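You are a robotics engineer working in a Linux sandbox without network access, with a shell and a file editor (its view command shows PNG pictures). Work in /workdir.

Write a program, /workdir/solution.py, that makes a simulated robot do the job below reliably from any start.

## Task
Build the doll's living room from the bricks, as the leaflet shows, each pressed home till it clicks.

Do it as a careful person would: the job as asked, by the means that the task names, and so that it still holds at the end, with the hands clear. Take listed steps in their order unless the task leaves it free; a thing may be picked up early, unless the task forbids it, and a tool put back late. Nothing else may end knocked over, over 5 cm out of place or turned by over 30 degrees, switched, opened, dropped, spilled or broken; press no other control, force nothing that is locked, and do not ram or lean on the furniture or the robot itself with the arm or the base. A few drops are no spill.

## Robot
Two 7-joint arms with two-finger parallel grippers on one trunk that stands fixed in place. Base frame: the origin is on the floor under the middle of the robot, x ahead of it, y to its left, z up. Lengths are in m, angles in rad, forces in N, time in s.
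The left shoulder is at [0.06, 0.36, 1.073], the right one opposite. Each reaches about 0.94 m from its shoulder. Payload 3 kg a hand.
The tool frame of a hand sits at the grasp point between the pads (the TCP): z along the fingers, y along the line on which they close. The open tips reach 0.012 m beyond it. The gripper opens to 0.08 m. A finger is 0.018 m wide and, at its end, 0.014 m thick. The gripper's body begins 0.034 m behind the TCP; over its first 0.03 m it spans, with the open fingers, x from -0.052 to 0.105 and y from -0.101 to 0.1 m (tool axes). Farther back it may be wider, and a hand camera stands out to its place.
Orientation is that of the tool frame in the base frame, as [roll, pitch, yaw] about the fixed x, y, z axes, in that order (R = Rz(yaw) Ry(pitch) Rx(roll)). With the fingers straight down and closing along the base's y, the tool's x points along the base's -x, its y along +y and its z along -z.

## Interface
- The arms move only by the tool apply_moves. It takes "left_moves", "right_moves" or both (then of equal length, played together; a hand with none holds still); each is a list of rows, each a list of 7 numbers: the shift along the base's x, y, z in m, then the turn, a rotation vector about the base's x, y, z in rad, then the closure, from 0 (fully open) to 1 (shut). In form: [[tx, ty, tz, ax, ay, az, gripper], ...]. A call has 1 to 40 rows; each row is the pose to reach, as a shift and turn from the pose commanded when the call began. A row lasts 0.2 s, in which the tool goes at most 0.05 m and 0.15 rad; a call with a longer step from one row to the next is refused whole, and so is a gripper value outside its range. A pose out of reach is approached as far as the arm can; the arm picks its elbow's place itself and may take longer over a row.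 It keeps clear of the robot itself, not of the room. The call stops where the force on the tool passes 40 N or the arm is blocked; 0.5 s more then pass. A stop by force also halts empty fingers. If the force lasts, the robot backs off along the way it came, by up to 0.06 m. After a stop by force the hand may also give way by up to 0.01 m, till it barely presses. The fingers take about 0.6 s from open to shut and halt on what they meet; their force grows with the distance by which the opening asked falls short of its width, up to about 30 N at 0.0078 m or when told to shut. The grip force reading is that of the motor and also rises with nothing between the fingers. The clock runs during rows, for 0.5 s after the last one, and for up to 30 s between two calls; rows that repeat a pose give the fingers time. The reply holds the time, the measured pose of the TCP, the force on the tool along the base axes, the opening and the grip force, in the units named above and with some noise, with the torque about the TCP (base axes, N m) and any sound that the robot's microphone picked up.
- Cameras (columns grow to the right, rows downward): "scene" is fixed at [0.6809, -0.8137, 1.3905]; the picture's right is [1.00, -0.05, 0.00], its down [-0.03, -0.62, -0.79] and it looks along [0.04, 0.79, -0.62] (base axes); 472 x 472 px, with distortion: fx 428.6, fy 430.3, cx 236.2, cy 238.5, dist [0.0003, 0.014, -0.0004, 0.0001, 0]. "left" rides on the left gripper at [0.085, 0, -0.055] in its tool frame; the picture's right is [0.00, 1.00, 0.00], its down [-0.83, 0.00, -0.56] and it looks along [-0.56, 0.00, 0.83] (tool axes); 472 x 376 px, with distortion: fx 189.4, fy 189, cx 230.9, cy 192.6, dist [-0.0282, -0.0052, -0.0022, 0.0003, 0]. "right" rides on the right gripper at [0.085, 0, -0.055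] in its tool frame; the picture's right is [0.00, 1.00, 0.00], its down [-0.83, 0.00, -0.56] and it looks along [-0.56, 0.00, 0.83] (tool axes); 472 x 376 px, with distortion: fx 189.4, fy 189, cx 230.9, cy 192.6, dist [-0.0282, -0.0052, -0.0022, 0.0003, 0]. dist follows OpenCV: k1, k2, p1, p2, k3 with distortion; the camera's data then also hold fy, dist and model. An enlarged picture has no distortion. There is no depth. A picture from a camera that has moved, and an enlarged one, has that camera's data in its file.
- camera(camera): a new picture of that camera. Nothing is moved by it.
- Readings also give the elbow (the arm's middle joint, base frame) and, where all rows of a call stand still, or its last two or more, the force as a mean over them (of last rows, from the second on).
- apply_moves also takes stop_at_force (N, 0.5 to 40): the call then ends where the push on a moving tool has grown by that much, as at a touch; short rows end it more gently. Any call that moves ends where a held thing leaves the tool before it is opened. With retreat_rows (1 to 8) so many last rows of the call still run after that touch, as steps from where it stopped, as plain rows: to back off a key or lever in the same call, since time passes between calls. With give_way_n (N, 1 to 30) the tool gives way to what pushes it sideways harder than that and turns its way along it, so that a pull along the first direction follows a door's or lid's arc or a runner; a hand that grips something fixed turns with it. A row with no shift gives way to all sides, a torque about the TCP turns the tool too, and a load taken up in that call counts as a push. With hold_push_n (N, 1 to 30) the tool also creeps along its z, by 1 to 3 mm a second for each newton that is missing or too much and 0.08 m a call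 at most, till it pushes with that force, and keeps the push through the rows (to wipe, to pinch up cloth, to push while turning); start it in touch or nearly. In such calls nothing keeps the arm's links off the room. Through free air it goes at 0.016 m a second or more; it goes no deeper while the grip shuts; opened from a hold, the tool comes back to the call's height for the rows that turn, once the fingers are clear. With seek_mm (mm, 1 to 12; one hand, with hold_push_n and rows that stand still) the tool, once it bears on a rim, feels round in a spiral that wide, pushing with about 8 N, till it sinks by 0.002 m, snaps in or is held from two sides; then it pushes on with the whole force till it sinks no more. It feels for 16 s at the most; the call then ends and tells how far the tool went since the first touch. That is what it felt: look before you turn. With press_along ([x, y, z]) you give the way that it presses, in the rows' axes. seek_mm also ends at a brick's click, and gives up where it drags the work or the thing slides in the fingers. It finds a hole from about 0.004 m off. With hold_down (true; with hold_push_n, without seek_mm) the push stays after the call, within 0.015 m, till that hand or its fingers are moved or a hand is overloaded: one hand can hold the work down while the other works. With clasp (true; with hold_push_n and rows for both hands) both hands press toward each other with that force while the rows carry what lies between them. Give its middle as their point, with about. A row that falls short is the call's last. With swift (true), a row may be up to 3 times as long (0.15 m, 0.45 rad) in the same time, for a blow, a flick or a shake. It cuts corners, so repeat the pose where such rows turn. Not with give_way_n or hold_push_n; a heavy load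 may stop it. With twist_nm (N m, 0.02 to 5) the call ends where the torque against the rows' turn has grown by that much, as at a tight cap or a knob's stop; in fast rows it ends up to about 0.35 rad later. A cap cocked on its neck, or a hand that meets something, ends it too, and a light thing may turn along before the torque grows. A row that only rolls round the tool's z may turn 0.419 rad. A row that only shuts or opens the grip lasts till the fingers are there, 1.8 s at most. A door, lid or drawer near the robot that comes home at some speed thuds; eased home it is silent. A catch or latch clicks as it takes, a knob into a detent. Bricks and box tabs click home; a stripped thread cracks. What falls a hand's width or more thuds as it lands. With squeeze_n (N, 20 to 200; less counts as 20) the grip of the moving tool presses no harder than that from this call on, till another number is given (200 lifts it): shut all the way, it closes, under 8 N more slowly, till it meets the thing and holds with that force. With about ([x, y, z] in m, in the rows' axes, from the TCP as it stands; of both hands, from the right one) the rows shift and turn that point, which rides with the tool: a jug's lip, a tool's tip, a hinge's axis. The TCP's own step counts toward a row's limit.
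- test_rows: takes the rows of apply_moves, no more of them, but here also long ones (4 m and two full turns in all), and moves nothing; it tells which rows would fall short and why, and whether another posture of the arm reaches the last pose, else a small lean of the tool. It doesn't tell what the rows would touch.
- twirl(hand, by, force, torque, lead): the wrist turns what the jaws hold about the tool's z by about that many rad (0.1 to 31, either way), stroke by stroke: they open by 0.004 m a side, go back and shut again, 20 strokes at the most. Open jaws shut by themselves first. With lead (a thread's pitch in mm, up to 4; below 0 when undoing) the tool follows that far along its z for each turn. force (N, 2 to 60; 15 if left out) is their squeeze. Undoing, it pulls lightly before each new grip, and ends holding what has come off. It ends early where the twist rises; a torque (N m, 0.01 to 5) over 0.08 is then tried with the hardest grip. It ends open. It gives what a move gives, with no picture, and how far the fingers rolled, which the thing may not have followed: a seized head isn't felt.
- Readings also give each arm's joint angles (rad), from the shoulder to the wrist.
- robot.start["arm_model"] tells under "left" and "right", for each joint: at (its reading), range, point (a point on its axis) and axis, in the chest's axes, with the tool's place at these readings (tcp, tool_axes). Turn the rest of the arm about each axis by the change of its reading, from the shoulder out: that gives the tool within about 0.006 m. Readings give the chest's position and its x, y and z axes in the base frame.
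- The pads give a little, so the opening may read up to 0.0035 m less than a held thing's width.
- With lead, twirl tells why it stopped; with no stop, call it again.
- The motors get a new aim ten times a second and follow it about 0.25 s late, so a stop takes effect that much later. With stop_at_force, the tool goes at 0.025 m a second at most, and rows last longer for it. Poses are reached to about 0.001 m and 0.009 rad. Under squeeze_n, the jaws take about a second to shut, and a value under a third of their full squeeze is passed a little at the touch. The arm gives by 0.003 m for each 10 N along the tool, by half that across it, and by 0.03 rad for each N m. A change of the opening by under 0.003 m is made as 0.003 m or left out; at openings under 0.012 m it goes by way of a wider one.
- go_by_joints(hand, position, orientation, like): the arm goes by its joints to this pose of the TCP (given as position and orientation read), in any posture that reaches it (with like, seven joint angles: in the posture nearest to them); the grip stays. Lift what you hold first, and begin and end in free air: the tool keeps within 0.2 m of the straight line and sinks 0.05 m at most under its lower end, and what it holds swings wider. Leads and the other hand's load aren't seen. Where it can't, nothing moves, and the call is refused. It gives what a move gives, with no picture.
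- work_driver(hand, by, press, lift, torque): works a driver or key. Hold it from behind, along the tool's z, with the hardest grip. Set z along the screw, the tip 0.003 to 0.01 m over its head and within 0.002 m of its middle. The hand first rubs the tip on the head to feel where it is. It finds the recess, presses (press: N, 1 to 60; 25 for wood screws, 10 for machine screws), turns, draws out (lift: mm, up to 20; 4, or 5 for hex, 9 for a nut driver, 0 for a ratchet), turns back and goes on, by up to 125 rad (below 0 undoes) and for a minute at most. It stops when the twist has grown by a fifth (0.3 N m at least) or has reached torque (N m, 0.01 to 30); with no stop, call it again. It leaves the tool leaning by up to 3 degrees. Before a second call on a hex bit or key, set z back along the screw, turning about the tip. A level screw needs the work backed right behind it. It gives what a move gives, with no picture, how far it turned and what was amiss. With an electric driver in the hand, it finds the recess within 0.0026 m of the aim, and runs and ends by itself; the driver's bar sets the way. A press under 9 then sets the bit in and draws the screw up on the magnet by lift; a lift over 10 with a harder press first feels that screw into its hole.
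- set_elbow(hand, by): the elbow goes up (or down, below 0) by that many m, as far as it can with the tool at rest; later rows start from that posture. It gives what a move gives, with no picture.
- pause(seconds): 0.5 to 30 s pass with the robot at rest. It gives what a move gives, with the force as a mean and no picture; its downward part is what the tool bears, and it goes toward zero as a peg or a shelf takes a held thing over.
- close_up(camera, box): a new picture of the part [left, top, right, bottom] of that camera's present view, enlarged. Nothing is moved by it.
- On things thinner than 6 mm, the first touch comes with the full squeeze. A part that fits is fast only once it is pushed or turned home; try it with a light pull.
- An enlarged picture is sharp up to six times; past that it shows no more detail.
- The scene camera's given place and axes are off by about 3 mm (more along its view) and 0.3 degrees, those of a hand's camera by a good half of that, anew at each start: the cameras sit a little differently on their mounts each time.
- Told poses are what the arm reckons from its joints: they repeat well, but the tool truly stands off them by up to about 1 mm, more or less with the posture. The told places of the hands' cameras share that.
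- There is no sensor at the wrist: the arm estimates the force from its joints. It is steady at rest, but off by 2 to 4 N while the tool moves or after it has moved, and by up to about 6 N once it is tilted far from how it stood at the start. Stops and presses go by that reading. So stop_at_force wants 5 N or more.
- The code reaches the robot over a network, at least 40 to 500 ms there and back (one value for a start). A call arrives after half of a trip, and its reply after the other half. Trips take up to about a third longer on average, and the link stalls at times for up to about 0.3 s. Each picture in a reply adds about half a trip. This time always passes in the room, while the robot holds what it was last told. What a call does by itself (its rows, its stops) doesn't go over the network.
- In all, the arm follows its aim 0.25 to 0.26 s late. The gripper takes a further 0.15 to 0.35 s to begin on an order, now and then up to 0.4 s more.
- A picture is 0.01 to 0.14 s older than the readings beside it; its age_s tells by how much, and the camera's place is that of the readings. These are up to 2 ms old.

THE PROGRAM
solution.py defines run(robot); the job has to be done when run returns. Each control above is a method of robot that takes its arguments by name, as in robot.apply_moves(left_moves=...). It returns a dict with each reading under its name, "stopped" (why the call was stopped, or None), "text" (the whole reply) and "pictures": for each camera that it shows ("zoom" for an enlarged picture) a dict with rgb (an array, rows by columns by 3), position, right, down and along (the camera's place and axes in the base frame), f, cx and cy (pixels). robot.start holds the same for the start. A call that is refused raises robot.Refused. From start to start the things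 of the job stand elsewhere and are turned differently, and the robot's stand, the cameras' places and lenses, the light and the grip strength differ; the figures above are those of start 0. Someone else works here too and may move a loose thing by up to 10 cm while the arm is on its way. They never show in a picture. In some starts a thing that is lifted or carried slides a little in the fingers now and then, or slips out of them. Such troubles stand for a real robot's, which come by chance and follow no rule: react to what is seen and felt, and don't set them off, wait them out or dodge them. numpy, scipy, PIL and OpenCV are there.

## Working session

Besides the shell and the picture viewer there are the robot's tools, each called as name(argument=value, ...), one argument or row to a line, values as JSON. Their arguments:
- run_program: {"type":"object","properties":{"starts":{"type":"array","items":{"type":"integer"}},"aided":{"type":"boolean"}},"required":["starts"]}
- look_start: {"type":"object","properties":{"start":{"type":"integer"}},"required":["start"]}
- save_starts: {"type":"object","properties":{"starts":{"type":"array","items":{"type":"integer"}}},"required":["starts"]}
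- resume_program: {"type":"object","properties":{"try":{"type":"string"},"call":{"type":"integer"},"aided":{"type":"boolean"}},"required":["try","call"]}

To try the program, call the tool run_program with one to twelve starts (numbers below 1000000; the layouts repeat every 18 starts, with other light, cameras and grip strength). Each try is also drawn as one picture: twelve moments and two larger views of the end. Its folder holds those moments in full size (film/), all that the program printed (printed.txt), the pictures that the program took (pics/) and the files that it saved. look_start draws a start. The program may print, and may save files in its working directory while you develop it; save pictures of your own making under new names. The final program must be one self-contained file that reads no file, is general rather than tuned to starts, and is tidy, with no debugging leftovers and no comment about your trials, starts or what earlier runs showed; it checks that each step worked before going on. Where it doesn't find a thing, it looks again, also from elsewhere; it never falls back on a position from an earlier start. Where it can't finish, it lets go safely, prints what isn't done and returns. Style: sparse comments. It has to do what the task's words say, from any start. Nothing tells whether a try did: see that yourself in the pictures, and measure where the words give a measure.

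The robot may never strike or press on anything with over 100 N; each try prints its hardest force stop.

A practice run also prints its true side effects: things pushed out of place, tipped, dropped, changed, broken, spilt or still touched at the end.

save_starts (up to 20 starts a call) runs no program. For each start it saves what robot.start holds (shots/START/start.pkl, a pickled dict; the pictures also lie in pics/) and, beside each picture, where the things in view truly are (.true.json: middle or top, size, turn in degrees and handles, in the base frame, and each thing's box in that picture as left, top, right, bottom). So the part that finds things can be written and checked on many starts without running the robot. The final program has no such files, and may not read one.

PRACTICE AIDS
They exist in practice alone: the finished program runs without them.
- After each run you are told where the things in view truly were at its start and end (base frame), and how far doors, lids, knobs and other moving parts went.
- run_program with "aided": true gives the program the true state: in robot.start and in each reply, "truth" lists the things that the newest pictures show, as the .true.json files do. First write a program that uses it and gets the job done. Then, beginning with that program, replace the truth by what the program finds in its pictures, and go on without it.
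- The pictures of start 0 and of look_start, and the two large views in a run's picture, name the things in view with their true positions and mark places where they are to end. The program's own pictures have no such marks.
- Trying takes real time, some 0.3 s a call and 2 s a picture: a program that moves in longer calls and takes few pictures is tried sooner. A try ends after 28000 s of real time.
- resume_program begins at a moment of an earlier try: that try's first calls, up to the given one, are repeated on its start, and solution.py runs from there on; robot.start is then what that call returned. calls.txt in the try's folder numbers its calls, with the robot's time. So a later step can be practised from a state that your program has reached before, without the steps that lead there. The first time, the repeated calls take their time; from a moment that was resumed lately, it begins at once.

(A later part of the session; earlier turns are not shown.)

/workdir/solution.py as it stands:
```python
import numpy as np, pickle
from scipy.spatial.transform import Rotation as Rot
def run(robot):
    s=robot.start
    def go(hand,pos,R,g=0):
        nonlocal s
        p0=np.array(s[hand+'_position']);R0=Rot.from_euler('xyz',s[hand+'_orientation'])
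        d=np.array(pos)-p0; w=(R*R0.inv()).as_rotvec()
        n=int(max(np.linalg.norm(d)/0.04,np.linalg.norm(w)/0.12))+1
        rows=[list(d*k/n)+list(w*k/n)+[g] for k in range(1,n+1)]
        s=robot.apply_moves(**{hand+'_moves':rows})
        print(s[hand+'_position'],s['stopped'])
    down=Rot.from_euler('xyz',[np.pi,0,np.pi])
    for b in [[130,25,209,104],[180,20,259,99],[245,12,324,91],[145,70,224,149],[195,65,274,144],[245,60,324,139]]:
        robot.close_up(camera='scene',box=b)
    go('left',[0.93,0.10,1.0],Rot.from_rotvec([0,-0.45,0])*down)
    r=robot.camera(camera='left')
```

```bash
cd /workdir; cat > mont.py <<'E'
import sys
from PIL import Image
def mont(fs,out,cols=3,scale=1,rot=0):
    ims=[Image.open(f).convert('RGB') for f in fs]
    ims=[i.rotate(rot).resize((int(i.width*scale),int(i.height*scale)),Image.LANCZOS) for i in ims]
    w=max(i.width for i in ims);h=max(i.height for i in ims)
    M=Image.new('RGB',(w*min(cols,len(ims)),h*((len(ims)+cols-1)//cols)))
    for k,i in enumerate(ims): M.paste(i,((k%cols)*w,(k//cols)*h))
    M.save(out)
if __name__=='__main__':
    mont(sys.argv[5:],sys.argv[1],int(sys.argv[2]),float(sys.argv[3]),int(sys.argv[4]))
E
python3 mont.py v/a.png 3 1.2 0 runs/004_start11/pics/00[1-6]_zoom.png;  ls runs/004_start11/pics
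```

```text
000_left.json
000_left.png
000_right.json
000_right.png
000_scene.json
000_scene.png
001_zoom.json
001_zoom.png
002_zoom.json
002_zoom.png
003_zoom.json
003_zoom.png
004_zoom.json
004_zoom.png
005_zoom.json
005_zoom.png
006_zoom.json
006_zoom.png
008_left.json
008_left.png
```

View /workdir/v/a.png

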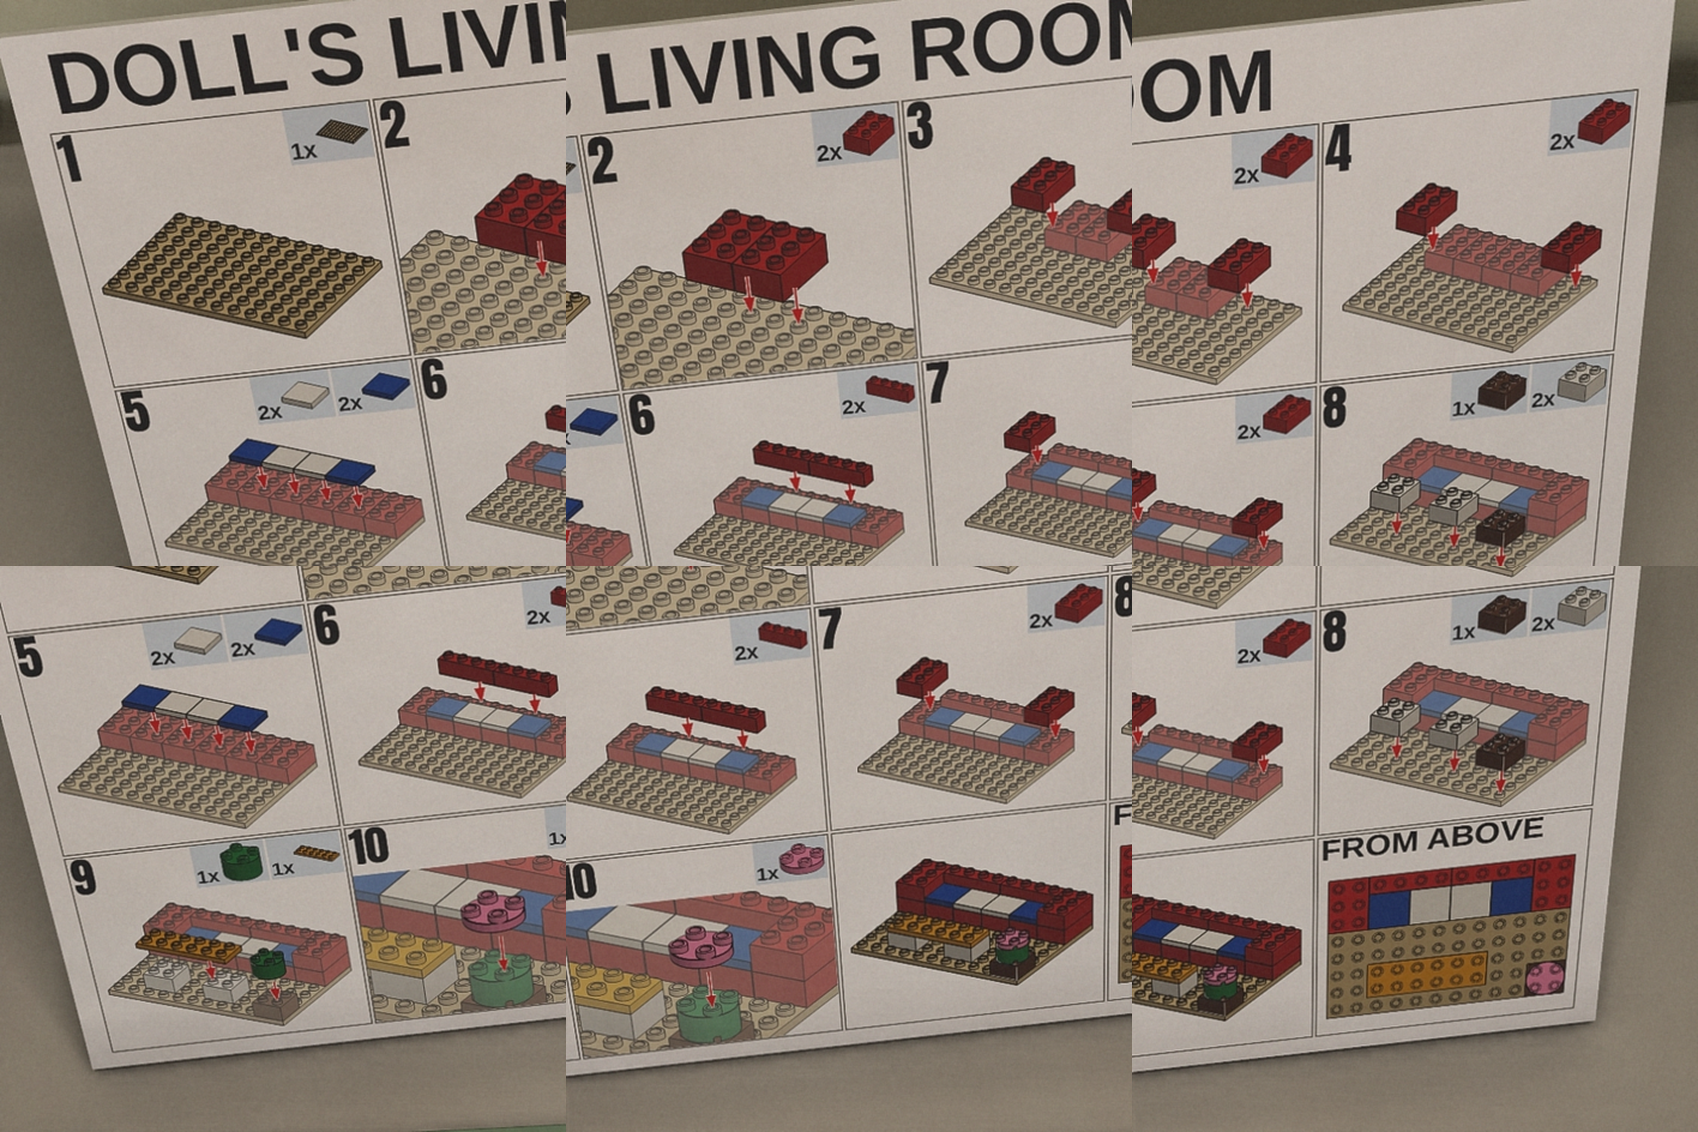

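View /workdir/runs/004_start11/pics/008_left.png

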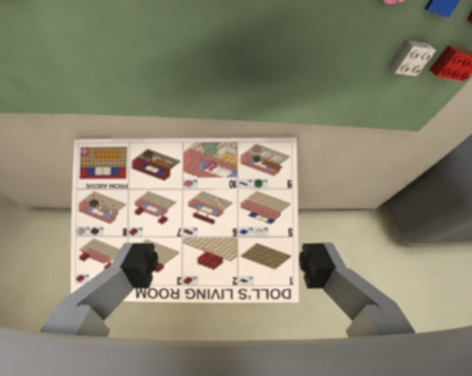

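```bash
cd /workdir; python3 -c "
from PIL import Image
a=Image.open('runs/004_start11/pics/006_zoom.png')
b=Image.open('runs/004_start11/pics/005_zoom.png')
c=Image.open('runs/004_start11/pics/004_zoom.png')
M=Image.new('RGB',(1600,1300),'white')
M.paste(a.crop((150,200,390,400)).resize((800,667),Image.LANCZOS),(0,0))
M.paste(a.crop((150,10,390,210)).resize((800,667),Image.LANCZOS),(800,0))
M.paste(b.crop((220,200,460,390)).resize((800,633),Image.LANCZOS),(0,667))
M.paste(c.crop((60,220,300,410)).resize((800,633),Image.LANCZOS),(800,667))
M.save('v/a.png')"
```

```text
(no output)
```

View /workdir/v/a.png

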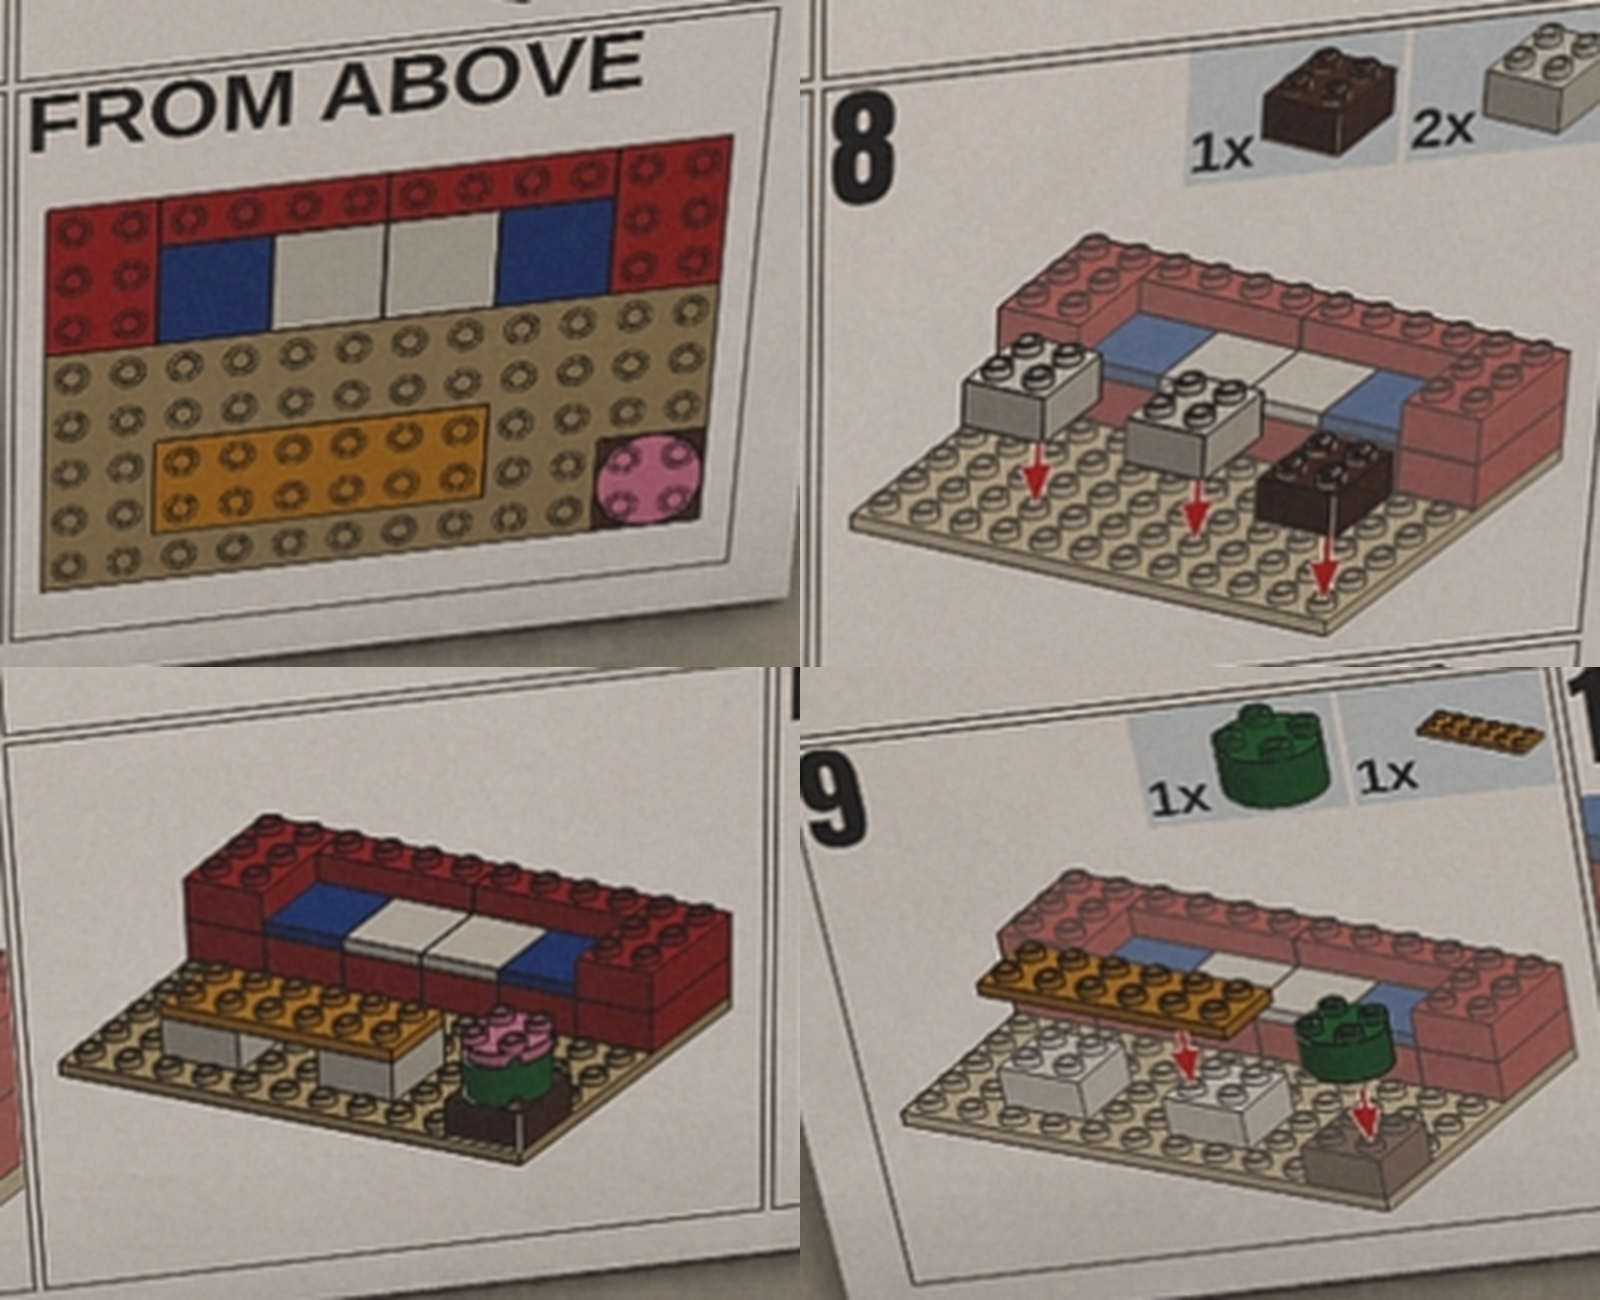

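```bash
cd /workdir; cat > u.py <<'E'
import numpy as np, json, pickle, cv2
from PIL import Image
def load(path):
    d=json.load(open(path.replace('.png','.json')))
    for k in ('position','right','down','along','dist'):
        if k in d: d[k]=np.array(d[k],float)
    d['rgb']=np.array(Image.open(path).convert('RGB'))
    return d
def proj(p,P):
    R=np.array([p['right'],p['down'],p['along']]); c=(np.asarray(P,float)-p['position'])@R.T
    x,y=c[...,0]/c[...,2],c[...,1]/c[...,2]
    if 'dist' in p:
        k1,k2,p1,p2,k3=p['dist']; r=x*x+y*y; s=1+k1*r+k2*r*r+k3*r**3
        x,y=x*s+2*p1*x*y+p2*(r+2*x*x),y*s+p1*(r+2*y*y)+2*p2*x*y
    return np.stack([p['f']*x+p['cx'],p.get('fy',p['f'])*y+p['cy']],-1)
def ortho(p,z,x0,x1,y0,y1,res):
    X,Y=np.meshgrid(np.arange(x1,x0,-res),np.arange(y1,y0,-res),indexing='ij')
    uv=proj(p,np.stack([X,Y,0*X+z],-1)).astype(np.float32)
    return cv2.remap(p['rgb'],uv[...,0],uv[...,1],cv2.INTER_LINEAR)
def truth(i):
    T={}
    for c in ['scene','left','right']:
        for t in json.load(open(f'/workdir/shots/{i}/pics/000_{c}.true.json'))['things']: T[(t['name'],tuple(t['centre']))]=t
    return list(T.values())
E
python3 -c "
from u import *
for i in range(18):
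    T=truth(i); b=T[0]; a=np.radians(b['yaw']+90); R=np.array([[np.cos(a),np.sin(a)],[-np.sin(a),np.cos(a)]])
    print(i,[ (tuple(np.round(R@(np.array(t['centre'][:2])-b['centre'][:2])*1000).astype(int).tolist()),int(t['yaw']-b['yaw'])) for t in T[1:7]])
ims=[]
for i in [3,11]:
    p=load(f'shots/{i}/pics/000_scene.png')
    im=ortho(p,0.746,0.5,1.3,-0.6,0.6,0.0015)
    for x in np.arange(0.5,1.3,0.1):
        r=int((1.3-x)/0.0015); cv2.line(im,(0,r),(30,r),(255,255,0)); cv2.putText(im,'%.1f'%x,(32,r),0,0.4,(255,255,0))
    ims.append(im)
Image.fromarray(np.hstack(ims)).save('v/a.png')
"
```

```text
0 [((121, 366), 0), ((0, 362), 182), ((2, -171), 178), ((-57, -360), 179), ((67, -171), 0), ((-4, 286), 1)]
1 [((117, 367), 0), ((-4, 363), 183), ((3, -170), 178), ((-54, -360), 180), ((69, -170), 0), ((-7, 287), 2)]
2 [((121, 366), 0), ((-1, 362), 182), ((3, -171), 178), ((-56, -360), 179), ((68, -171), 0), ((-4, 287), 1)]
3 [((119, 367), 0), ((-3, 363), 182), ((4, -170), 178), ((-54, -359), 180), ((69, -170), 0), ((-5, 287), 2)]
4 [((117, 367), 0), ((-4, 363), 183), ((4, -171), 179), ((-53, -361), 180), ((69, -171), 0), ((-7, 287), 2)]
5 [((121, 367), 0), ((-1, 363), 182), ((3, -170), 178), ((-56, -359), 179), ((68, -170), 0), ((-4, 287), 2)]
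6 [((120, 366), 0), ((-2, 362), 182), ((3, -171), 178), ((-55, -360), 180), ((69, -171), 0), ((-5, 287), 2)]
7 [((121, 366), 0), ((0, 363), 182), ((2, -171), 178), ((-57, -359), 179), ((67, -171), 0), ((-4, 287), 1)]
8 [((119, 367), 0), ((-3, 363), 182), ((4, -170), 178), ((-54, -359), 180), ((69, -171), 0), ((-5, 287), 2)]
9 [((116, 367), 1), ((-6, 362), 183), ((4, -171), 179), ((-51, -360), 180), ((70, -170), 0), ((-8, 287), 2)]
10 [((118, 367), 0), ((-4, 363), 183), ((3, -170), 178), ((-54, -359), 180), ((68, -170), 0), ((-6, 287), 2)]
11 [((119, 367), 0), ((-2, 363), 182), ((3, -170), 178), ((-55, -360), 179), ((68, -171), 0), ((-5, 287), 2)]
12 [((121, 365), 0), ((-1, 362), 182), ((3, -171), 178), ((-56, -360), 179), ((68, -172), 0), ((-3, 287), 1)]
13 [((118, 368), 0), ((-4, 363), 183), ((3, -170), 178), ((-54, -359), 180), ((68, -170), 0), ((-6, 287), 2)]
14 [((120, 366), 0), ((-2, 362), 182), ((3, -171), 178), ((-56, -360), 179), ((68, -171), 0), ((-4, 287), 2)]
15 [((121, 366), 0), ((0, 362), 182), ((3, -171), 178), ((-56, -359), 179), ((68, -171), 0), ((-4, 287), 1)]
16 [((117, 368), 0), ((-4, 363), 183), ((4, -170), 178), ((-53, -359), 180), ((69, -170), 0), ((-7, 287), 2)]
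17 [((117, 367), 0), ((-5, 362), 183), ((4, -171), 179), ((-53, -360), 180), ((69, -170), 0), ((-7, 287), 2)]
```

View /workdir/v/a.png

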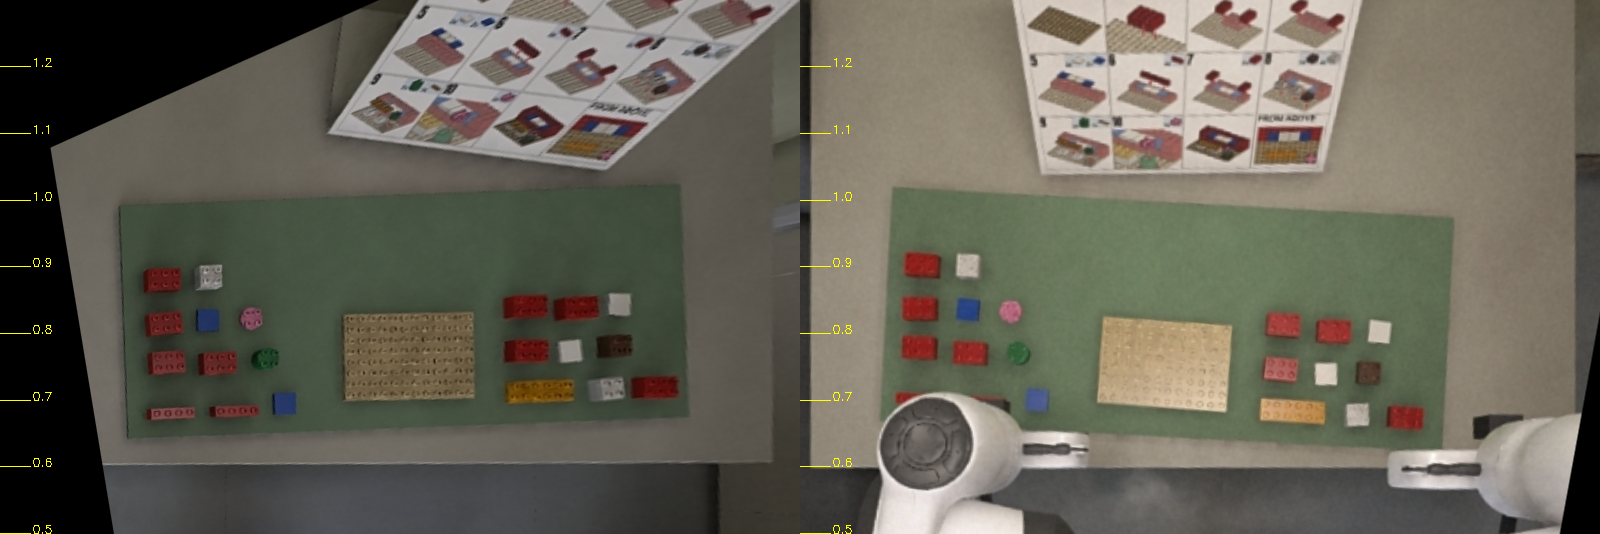

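```bash
cd /workdir; cat > exp_base.py <<'E'
import numpy as np, pickle
from scipy.spatial.transform import Rotation as Rot
DOWN=Rot.from_euler('xyz',[np.pi,0,np.pi])
def rz(a): return Rot.from_rotvec([0,0,np.radians(a)])
def ry(a): return Rot.from_rotvec([0,np.radians(a),0])
def rx(a): return Rot.from_rotvec([np.radians(a),0,0])
class X:
    def __init__(self,robot):
        self.r=robot; self.s=robot.start; self.g={'left':0,'right':0}
        self.cmd={h:(np.array(self.s[h+'_position']),Rot.from_euler('xyz',self.s[h+'_orientation'])) for h in self.g}
    def pos(self,h): return np.array(self.s[h+'_position'])
    def rot(self,h): return Rot.from_euler('xyz',self.s[h+'_orientation'])
    def rows(self,h,pos,R,g,step=0.04,hold=0):
        p0,R0=self.pos(h),self.rot(h)
        d=np.array(pos)-p0; w=((R or R0)*R0.inv()).as_rotvec()
        n=int(max(np.linalg.norm(d)/step,np.linalg.norm(w)/0.12))+1
        rows=[[float(v) for v in list(d*k/n)+list(w*k/n)+[g]] for k in range(1,n+1)]
        return rows+rows[-1:]*hold
    def go(self,h,pos,R=None,g=None,step=0.04,hold=0,**kw):
        if g is not None: self.g[h]=g
        self.s=self.r.apply_moves(**{h+'_moves':self.rows(h,pos,R,self.g[h],step,hold)},**kw)
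        self.show(h); return self.s
    def rel(self,h,rows,**kw):
        self.s=self.r.apply_moves(**{h+'_moves':rows},**kw); self.g[h]=rows[-1][6]; self.show(h); return self.s
    def show(self,h):
        s=self.s
        known=('time_s','left_','right_','chest','left joints','right joints')
        extra=[l for l in s['text'].split('\n') if not l.startswith(known)]
        print(s['time_s'],h,s[h+'_position'],s[h+'_orientation'],'F',s[h+'_contact_force'],'M',s[h+'_moment'],'o',s[h+'_opening'],s[h+'_grasp_force'],'q4',s[h+'_joint angles'][3],s['stopped'],extra)
E
cat exp_base.py > solution.py; cat >> solution.py <<'E'
def run(robot):
    x=X(robot)
    for tgt,R in [([0.80,0.0,0.78],rz(90)*DOWN),([0.80,0.0,0.78],rz(-90)*DOWN),([0.77,0.0,0.78],rz(-90)*DOWN),([0.898,0.411,0.77],DOWN),([0.898,0.411,0.77],ry(-20)*DOWN)]:
        d=np.array(tgt)-x.pos('left'); w=(R*x.rot('left').inv()).as_rotvec()
        r=robot.test_rows(left_moves=[[float(v) for v in list(d)+list(w)+[0]]]); print(tgt,r['text'], [k for k in r])
    x.go('left',[0.66,0.10,0.93],rz(0)*DOWN)
    x.go('right',[0.66,-0.12,0.90],rz(90)*DOWN)
    robot.camera(camera='right')
    x.go('left',[0.66,0.10,0.93],rz(-90)*DOWN)
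    robot.camera(camera='right')
    x.go('left',[0.66,0.10,0.93],rz(-90)*DOWN,g=0.6,hold=4)
    robot.camera(camera='right')
    robot.camera(camera='left')
    x.go('left',[0.66,0.10,0.93],rz(-90)*DOWN,g=1,hold=4)
    robot.camera(camera='right')
    robot.camera(camera='left')
    x.go('right',[0.60,-0.25,1.0],rz(0)*DOWN)
    x.go('left',[0.73,0.053,0.80],DOWN)
    x.go('left',[0.73,0.053,0.75],DOWN,stop_at_force=6)
    x.rel('left',[[-0.002*k,0,0,0,0,0,1] for k in range(1,11)],hold_push_n=6)
    x.go('left',x.pos('left')+[0,0,0.1],DOWN)
    robot.camera(camera='left')
E
```

```text
(no output)
```

run_program(
  starts=[11],
)

```text
start 11: the program ran to its end; ended at 29 s after 22 calls; force stops 0; side effects: none; picture: runs/005_start11/film.png
truly, at the start (base frame, m): beige base plate middle [0.754, 0.053, 0.751], turned -94.0 degrees; red two-by-three brick middle [0.898, 0.411, 0.758], turned -94.0 degrees; red two-by-three brick middle [0.777, 0.415, 0.758], turned 88.0 degrees; red two-by-three brick middle [0.745, -0.117, 0.758], turned 84.0 degrees; red two-by-three brick middle [0.674, -0.302, 0.758], turned 85.0 degrees; red two-by-three brick middle [0.81, -0.122, 0.758], turned -94.0 degrees; red two-by-three brick middle [0.769, 0.34, 0.758], turned -92.0 degrees; blue two-by-two building tile middle [0.834, 0.346, 0.749], turned 84.0 degrees; white two-by-two building tile middle [0.739, -0.187, 0.749], turned -90.0 degrees; white two-by-two building tile middle [0.802, -0.266, 0.749], turned -97.0 degrees; blue two-by-two building tile middle [0.7, 0.243, 0.749], turned 86.0 degrees; red one-by-four brick middle [0.696, 0.322, 0.758], turned 86.0 degrees; red one-by-four brick middle [0.701, 0.416, 0.758], turned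 87.0 degrees; red two-by-three brick middle [0.834, 0.414, 0.758], turned 90.0 degrees; red two-by-three brick middle [0.801, -0.196, 0.758], turned -92.0 degrees; white two-by-two brick middle [0.897, 0.342, 0.758], turned 87.0 degrees
truly, at the end (base frame, m): beige base plate middle [0.734, 0.053, 0.751], turned -95.0 degrees; red two-by-three brick middle [0.898, 0.411, 0.758], turned -94.0 degrees; red two-by-three brick middle [0.777, 0.415, 0.758], turned 88.0 degrees; red two-by-three brick middle [0.745, -0.117, 0.758], turned 84.0 degrees; red two-by-three brick middle [0.674, -0.302, 0.758], turned 85.0 degrees; red two-by-three brick middle [0.81, -0.122, 0.758], turned -94.0 degrees; red two-by-three brick middle [0.769, 0.34, 0.758], turned -92.0 degrees; blue two-by-two building tile middle [0.834, 0.346, 0.749], turned 84.0 degrees; white two-by-two building tile middle [0.739, -0.187, 0.749], turned -90.0 degrees; white two-by-two building tile middle [0.802, -0.266, 0.749], turned -97.0 degrees; blue two-by-two building tile middle [0.7, 0.243, 0.749], turned 86.0 degrees; red one-by-four brick middle [0.696, 0.322, 0.758], turned 86.0 degrees; red one-by-four brick middle [0.701, 0.416, 0.758], turned 87.0 degrees; red two-by-three brick middle [0.834, 0.414, 0.758], turned 90.0 degrees; red two-by-three brick middle [0.801, -0.196, 0.758], turned -92.0 degrees; white two-by-two brick middle [0.897, 0.342, 0.758], turned 87.0 degrees
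ar posture reaches the last pose from here; it does with the tool turned by [-0.367, -0.367, 0.0] rad about the base axes) ['stopped', 'text', 'left hand would fall short', 'pictures']
[0.8, 0.0, 0.78] left hand would fall short: row 1 (row 1: the arm is stretched; short by 0.027 m and 0.105 rad; no clear posture reaches the last pose from here; it does with the tool turned by [-0.367, -0.367, 0.0] rad about the base axes) ['stopped', 'text', 'left hand would fall short', 'pictures']
[0.77, 0.0, 0.78] every row is in reach ['stopped', 'text', 'every row is in reach', 'pictures']
[0.898, 0.411, 0.77] left hand would fall short: row 1 (row 1: the arm is stretched; short by 0.05 m and 0.0 rad; no clear posture reaches the last pose from here) ['stopped', 'text', 'left hand would fall short', 'pictures']
[0.898, 0.411, 0.77] every row is in reach ['stopped', 'text', 'every row is in reach', 'pictures']
2.8 left [0.6603, 0.1001, 0.9302] [3.14, -0.002, 3.142] F [-1.3, 1.1, 0.3] M [-0.06, -0.3, -0.05] o 0.08 0.0 q4 1.784 None []
6.3 right [0.6599, -0.1194, 0.9003] [3.14, 0.002, -1.566] F [-2.7, -1.2, 2.2] M [0.12, -0.29, -0.08] o 0.08 0.1 q4 1.829 None []
10.2 left [0.6599, 0.1005, 0.9302] [-3.14, -0.005, 1.564] F [-0.3, 2.3, 0.3] M [-0.13, -0.1, -0.03] o 0.08 0.0 q4 1.78 None []
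12.4 left [0.6601, 0.0998, 0.9302] [-3.138, 0.002, 1.574] F [-0.7, 1.8, -0.7] M [-0.15, -0.1, -0.07] o 0.0316 0.1 q4 1.78 None []
14.8 left [0.66, 0.0998, 0.9302] [3.136, 0.003, 1.574] F [-1.3, 1.8, -1.1] M [-0.14, -0.13, -0.05] o 0.0 29.6 q4 1.789 None []
19.0 right [0.6002, -0.2496, 1.0001] [3.141, 0.0, 3.138] F [-1.8, -0.8, 0.7] M [0.11, -0.19, -0.12] o 0.08 0.1 q4 2.149 None []
22.5 left [0.7297, 0.0527, 0.7988] [-3.138, 0.002, -3.14] F [0.2, 2.2, -1.1] M [-0.14, 0.03, 0.02] o 0.0 29.9 q4 1.346 None []
24.9 left [0.7301, 0.0531, 0.7689] [-3.14, 0.003, 3.14] F [0.0, 0.9, -0.1] M [-0.16, -0.01, 0.01] o 0.0 30.2 q4 1.319 stopped in row 2 (left hand): the force on the tool changed by as much as was asked; the commanded pose now lies on the row's line, as far along as the tool got ["stopped in row 2 (left hand): the force on the tool changed by as much as was asked; the commanded pose now lies on the row's line, as far along as the tool got"]
27.6 left [0.7122, 0.0532, 0.7685] [-3.14, 0.002, 3.14] F [1.4, 1.8, 6.0] M [0.01, -0.1, 0.01] o 0.0 29.3 q4 1.419 None []
28.9 left [0.7093, 0.0534, 0.8644] [-3.14, -0.004, 3.14] F [-0.7, 1.5, 0.1] M [-0.16, -0.09, 0.01] o 0.0 29.7 q4 1.477 None []
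```

```bash
cd /workdir; python3 mont.py v/a.png 4 1 0 $(ls runs/005_start11/pics/*.png | tail -n +4) runs/005_start11/film/11*.png
```

```text
(no output)
```

View /workdir/v/a.png

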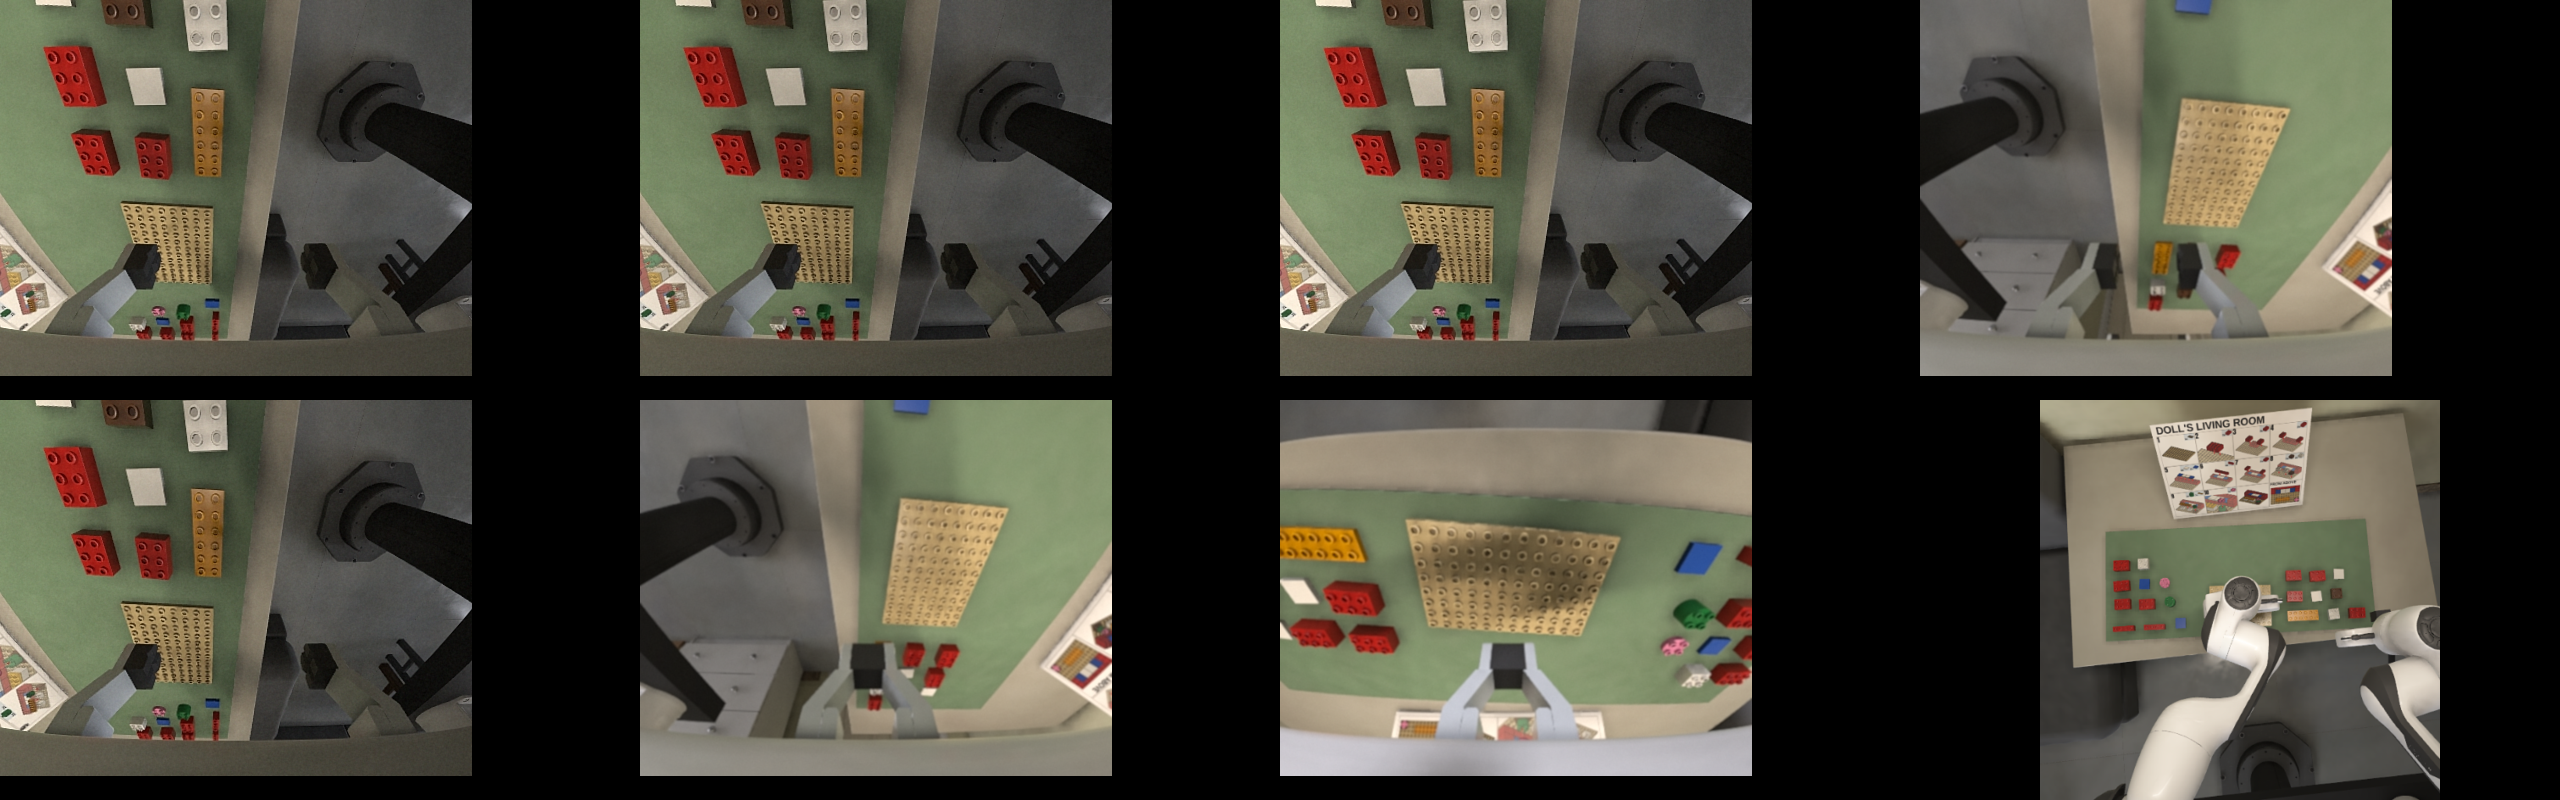

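```bash
cd /workdir; cat >> exp_base.py <<'E'
    def zoom(self,h,P,half):
        R=self.rot(h).as_matrix(); c=self.pos(h)+R@[0.085,0,-0.055]
        A=np.array([[0,1,0],[-0.829,0,-0.559],[-0.559,0,0.829]])@R.T
        q=A@(np.array(P)-c); u,v=189.4*q[0]/q[2]+231,189*q[1]/q[2]+192.6
        w=189.4*half/q[2]; hh=w*376/472
        return self.r.close_up(camera=h,box=[int(max(u-w,0)),int(max(v-hh,0)),int(min(u+w,472)),int(min(v+hh,376))])
E
cat exp_base.py > solution.py; cat >> solution.py <<'E'
def run(robot):
    x=X(robot); h='right'
    b=np.array([0.745,-0.117,0.758])
    R=rz(-6)*DOWN
    x.go(h,b+[0.04,0,0.06],R,g=0.25)
    x.zoom(h,b,0.045)
    x.go(h,b+[0,0,0.05],R)
    x.zoom(h,b,0.045)
    x.go(h,[b[0],b[1],0.746+0.012+0.007],R,hold=1)
    x.zoom(h,b,0.045)
    x.go(h,x.pos(h),R,g=1,hold=4)
    x.zoom(h,b,0.045)
    x.go(h,x.pos(h)+[0,0,0.04],R,g=1)
    R=rz(-4)*DOWN
    t=np.array([0.754,0.053,0])+rz(-4).apply([-0.032,-0.072,0])
    z0=0.746+0.012+0.007+0.0064
    x.go(h,t+[0,0,z0+0.02],R,hold=1)
    x.zoom(h,t+[0,0,0.765],0.06)
    x.go(h,t+[0,0,z0+0.006],R,hold=1)
    x.zoom(h,t+[0,0,0.765],0.045)
    for k in range(16):
        x.rel(h,[[0,0,-0.001,0,0,0,1]]*3)
        if x.s['stopped'] or x.s[h+'_contact_force'][2]>35: break
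    x.zoom(h,t+[0,0,0.765],0.045)
    x.rel(h,[[0,0,0,0,0,0,0.25]]*4)
    x.go(h,x.pos(h)+[0,0,0.04],R)
    x.zoom(h,t+[0,0,0.765],0.06)
    robot.camera(camera=h)
E
```

```text
(no output)
```

run_program(
  starts=[11],
)

```text
start 11: the program ran to its end; ended at 40 s after 34 calls; force stops 0; side effects: none; picture: runs/006_start11/film.png
truly, at the start (base frame, m): beige base plate middle [0.754, 0.053, 0.751], turned -94.0 degrees; red two-by-three brick middle [0.898, 0.411, 0.758], turned -94.0 degrees; red two-by-three brick middle [0.777, 0.415, 0.758], turned 88.0 degrees; red two-by-three brick middle [0.745, -0.117, 0.758], turned 84.0 degrees; red two-by-three brick middle [0.674, -0.302, 0.758], turned 85.0 degrees; red two-by-three brick middle [0.81, -0.122, 0.758], turned -94.0 degrees; red two-by-three brick middle [0.769, 0.34, 0.758], turned -92.0 degrees; blue two-by-two building tile middle [0.834, 0.346, 0.749], turned 84.0 degrees; white two-by-two building tile middle [0.739, -0.187, 0.749], turned -90.0 degrees; white two-by-two building tile middle [0.802, -0.266, 0.749], turned -97.0 degrees; blue two-by-two building tile middle [0.7, 0.243, 0.749], turned 86.0 degrees; red one-by-four brick middle [0.696, 0.322, 0.758], turned 86.0 degrees; red one-by-four brick middle [0.701, 0.416, 0.758], turned 87.0 degrees; red two-by-three brick middle [0.834, 0.414, 0.758], turned 90.0 degrees; red two-by-three brick middle [0.801, -0.196, 0.758], turned -92.0 degrees; white two-by-two brick middle [0.897, 0.342, 0.758], turned 87.0 degrees
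truly, at the end (base frame, m): beige base plate middle [0.756, 0.056, 0.751], turned -94.0 degrees; red two-by-three brick middle [0.898, 0.411, 0.758], turned -94.0 degrees; red two-by-three brick middle [0.777, 0.415, 0.758], turned 88.0 degrees; red two-by-three brick middle [0.719, -0.014, 0.764], turned 86.0 degrees; red two-by-three brick middle [0.674, -0.302, 0.758], turned 85.0 degrees; red two-by-three brick middle [0.81, -0.122, 0.758], turned -94.0 degrees; red two-by-three brick middle [0.769, 0.34, 0.758], turned -92.0 degrees; blue two-by-two building tile middle [0.835, 0.346, 0.749], turned 84.0 degrees; white two-by-two building tile middle [0.739, -0.186, 0.749], turned -90.0 degrees; white two-by-two building tile middle [0.802, -0.266, 0.749], turned -97.0 degrees; blue two-by-two building tile middle [0.7, 0.243, 0.749], turned 86.0 degrees; red one-by-four brick middle [0.696, 0.322, 0.758], turned 86.0 degrees; red one-by-four brick middle [0.701, 0.416, 0.758], turned 87.0 degrees; red two-by-three brick middle [0.834, 0.414, 0.758], turned 90.0 degrees; red two-by-three brick middle [0.801, -0.196, 0.758], turned -92.0 degrees; white two-by-two brick middle [0.897, 0.342, 0.758], turned 87.0 degrees
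 q4 1.314 None []
13.9 right [0.717, -0.017, 0.7779] [3.14, 0.0, 3.075] F [-3.0, -0.4, 1.0] M [0.1, -0.32, 0.1] o 0.0467 38.7 q4 1.295 None []
15.6 right [0.7171, -0.0171, 0.7768] [3.14, 0.0, 3.075] F [-2.6, -0.2, 1.1] M [0.07, -0.32, 0.12] o 0.0467 38.4 q4 1.295 None []
16.9 right [0.7172, -0.0169, 0.7758] [3.14, 0.0, 3.075] F [-2.5, -0.5, 1.1] M [0.1, -0.33, 0.2] o 0.0467 37.0 q4 1.293 None []
18.3 right [0.7172, -0.0169, 0.7752] [3.14, 0.0, 3.075] F [-2.5, -0.5, 2.8] M [0.09, -0.39, 0.18] o 0.0467 38.4 q4 1.292 None []
19.6 right [0.7172, -0.0169, 0.7751] [3.14, 0.0, 3.075] F [-3.5, -1.2, 5.3] M [0.07, -0.38, 0.17] o 0.0467 37.4 q4 1.292 None []
21.0 right [0.7173, -0.0168, 0.775] [3.14, 0.0, 3.075] F [-4.4, -1.6, 7.1] M [0.06, -0.37, 0.16] o 0.0467 38.5 q4 1.29 None []
22.3 right [0.7173, -0.0168, 0.775] [3.14, 0.0, 3.075] F [-4.2, -1.5, 7.0] M [0.07, -0.36, 0.19] o 0.0467 38.2 q4 1.29 None []
23.6 right [0.7175, -0.0167, 0.7749] [3.14, 0.0, 3.075] F [-5.0, -1.8, 8.7] M [0.06, -0.34, 0.18] o 0.0467 38.1 q4 1.288 None []
24.9 right [0.7177, -0.0166, 0.7748] [3.14, 0.0, 3.075] F [-5.5, -2.1, 10.8] M [0.04, -0.31, 0.18] o 0.0467 37.8 q4 1.286 None []
26.3 right [0.7179, -0.0164, 0.7748] [3.14, 0.0, 3.075] F [-6.1, -2.3, 12.5] M [0.02, -0.3, 0.17] o 0.0467 38.4 q4 1.285 None []
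27.6 right [0.7179, -0.0164, 0.7748] [3.14, 0.002, 3.075] F [-5.5, -2.9, 13.8] M [0.02, -0.32, 0.18] o 0.0467 37.2 q4 1.286 None []
28.9 right [0.718, -0.0164, 0.7747] [3.14, 0.002, 3.075] F [-6.3, -3.4, 15.5] M [0.03, -0.3, 0.18] o 0.0467 37.9 q4 1.286 None []
30.3 right [0.7179, -0.0164, 0.7728] [3.14, 0.002, 3.075] F [-6.0, -3.4, 15.0] M [0.03, -0.35, 0.22] o 0.0467 38.0 q4 1.285 None []
31.6 right [0.7179, -0.0164, 0.7727] [3.14, 0.003, 3.075] F [-6.7, -3.7, 16.4] M [-0.01, -0.32, 0.21] o 0.0467 38.7 q4 1.283 None []
32.9 right [0.7181, -0.0161, 0.7718] [3.141, 0.0, 3.075] F [-6.7, -4.3, 20.1] M [-0.37, 0.11, 0.11] o 0.0467 37.9 q4 1.278 None ['heard: click']
34.2 right [0.7183, -0.016, 0.7718] [3.141, 0.002, 3.075] F [-1.5, 0.6, 15.6] M [-0.06, -0.23, 0.17] o 0.0467 38.1 q4 1.278 None []
35.6 right [0.7186, -0.016, 0.7717] [-3.142, 0.003, 3.074] F [-5.2, -1.9, 15.3] M [-0.13, -0.22, 0.01] o 0.0467 37.6 q4 1.278 None []
38.5 right [0.7185, -0.0163, 0.7718] [3.14, 0.003, 3.075] F [-2.3, 0.0, 1.6] M [-0.09, -0.23, 0.05] o 0.0598 0.1 q4 1.283 None []
39.6 right [0.7172, -0.0169, 0.8008] [3.14, -0.005, 3.075] F [-3.5, -0.9, 0.1] M [-0.02, -0.32, -0.18] o 0.0598 0.0 q4 1.307 None []
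```

```bash
cd /workdir; head -8 runs/006_start11/printed.txt; python3 mont.py v/a.png 3 1.2 0 $(ls runs/006_start11/pics/*.png | tail -n +4)
```

```text
3.2 right [0.7852, -0.117, 0.8187] [3.141, 0.0, 3.04] F [-2.8, -0.1, 0.6] M [-0.04, -0.37, 0.01] o 0.06 0.1 q4 1.148 None []
5.4 right [0.7454, -0.1169, 0.8069] [3.141, -0.001, 3.032] F [-2.4, 1.5, 1.6] M [-0.09, -0.23, 0.08] o 0.06 0.1 q4 1.407 None []
7.1 right [0.7449, -0.1167, 0.7652] [-3.14, -0.002, 3.04] F [-1.0, -0.4, -1.7] M [0.18, -0.15, -0.01] o 0.06 0.0 q4 1.375 None []
9.2 right [0.7449, -0.1168, 0.7656] [-3.14, 0.0, 3.033] F [-1.0, -1.0, -1.3] M [0.19, -0.14, -0.05] o 0.0467 38.2 q4 1.375 None []
10.6 right [0.7451, -0.1166, 0.8053] [-3.142, 0.003, 3.042] F [-2.0, -1.3, 0.0] M [0.12, -0.23, -0.08] o 0.0467 38.1 q4 1.412 None []
12.5 right [0.7164, -0.0168, 0.7914] [3.138, 0.002, 3.067] F [-1.1, -0.2, -1.0] M [0.11, -0.08, 0.0] o 0.0467 37.6 q4 1.314 None []
13.9 right [0.717, -0.017, 0.7779] [3.14, 0.0, 3.075] F [-3.0, -0.4, 1.0] M [0.1, -0.32, 0.1] o 0.0467 38.7 q4 1.295 None []
15.6 right [0.7171, -0.0171, 0.7768] [3.14, 0.0, 3.075] F [-2.6, -0.2, 1.1] M [0.07, -0.32, 0.12] o 0.0467 38.4 q4 1.295 None []
```

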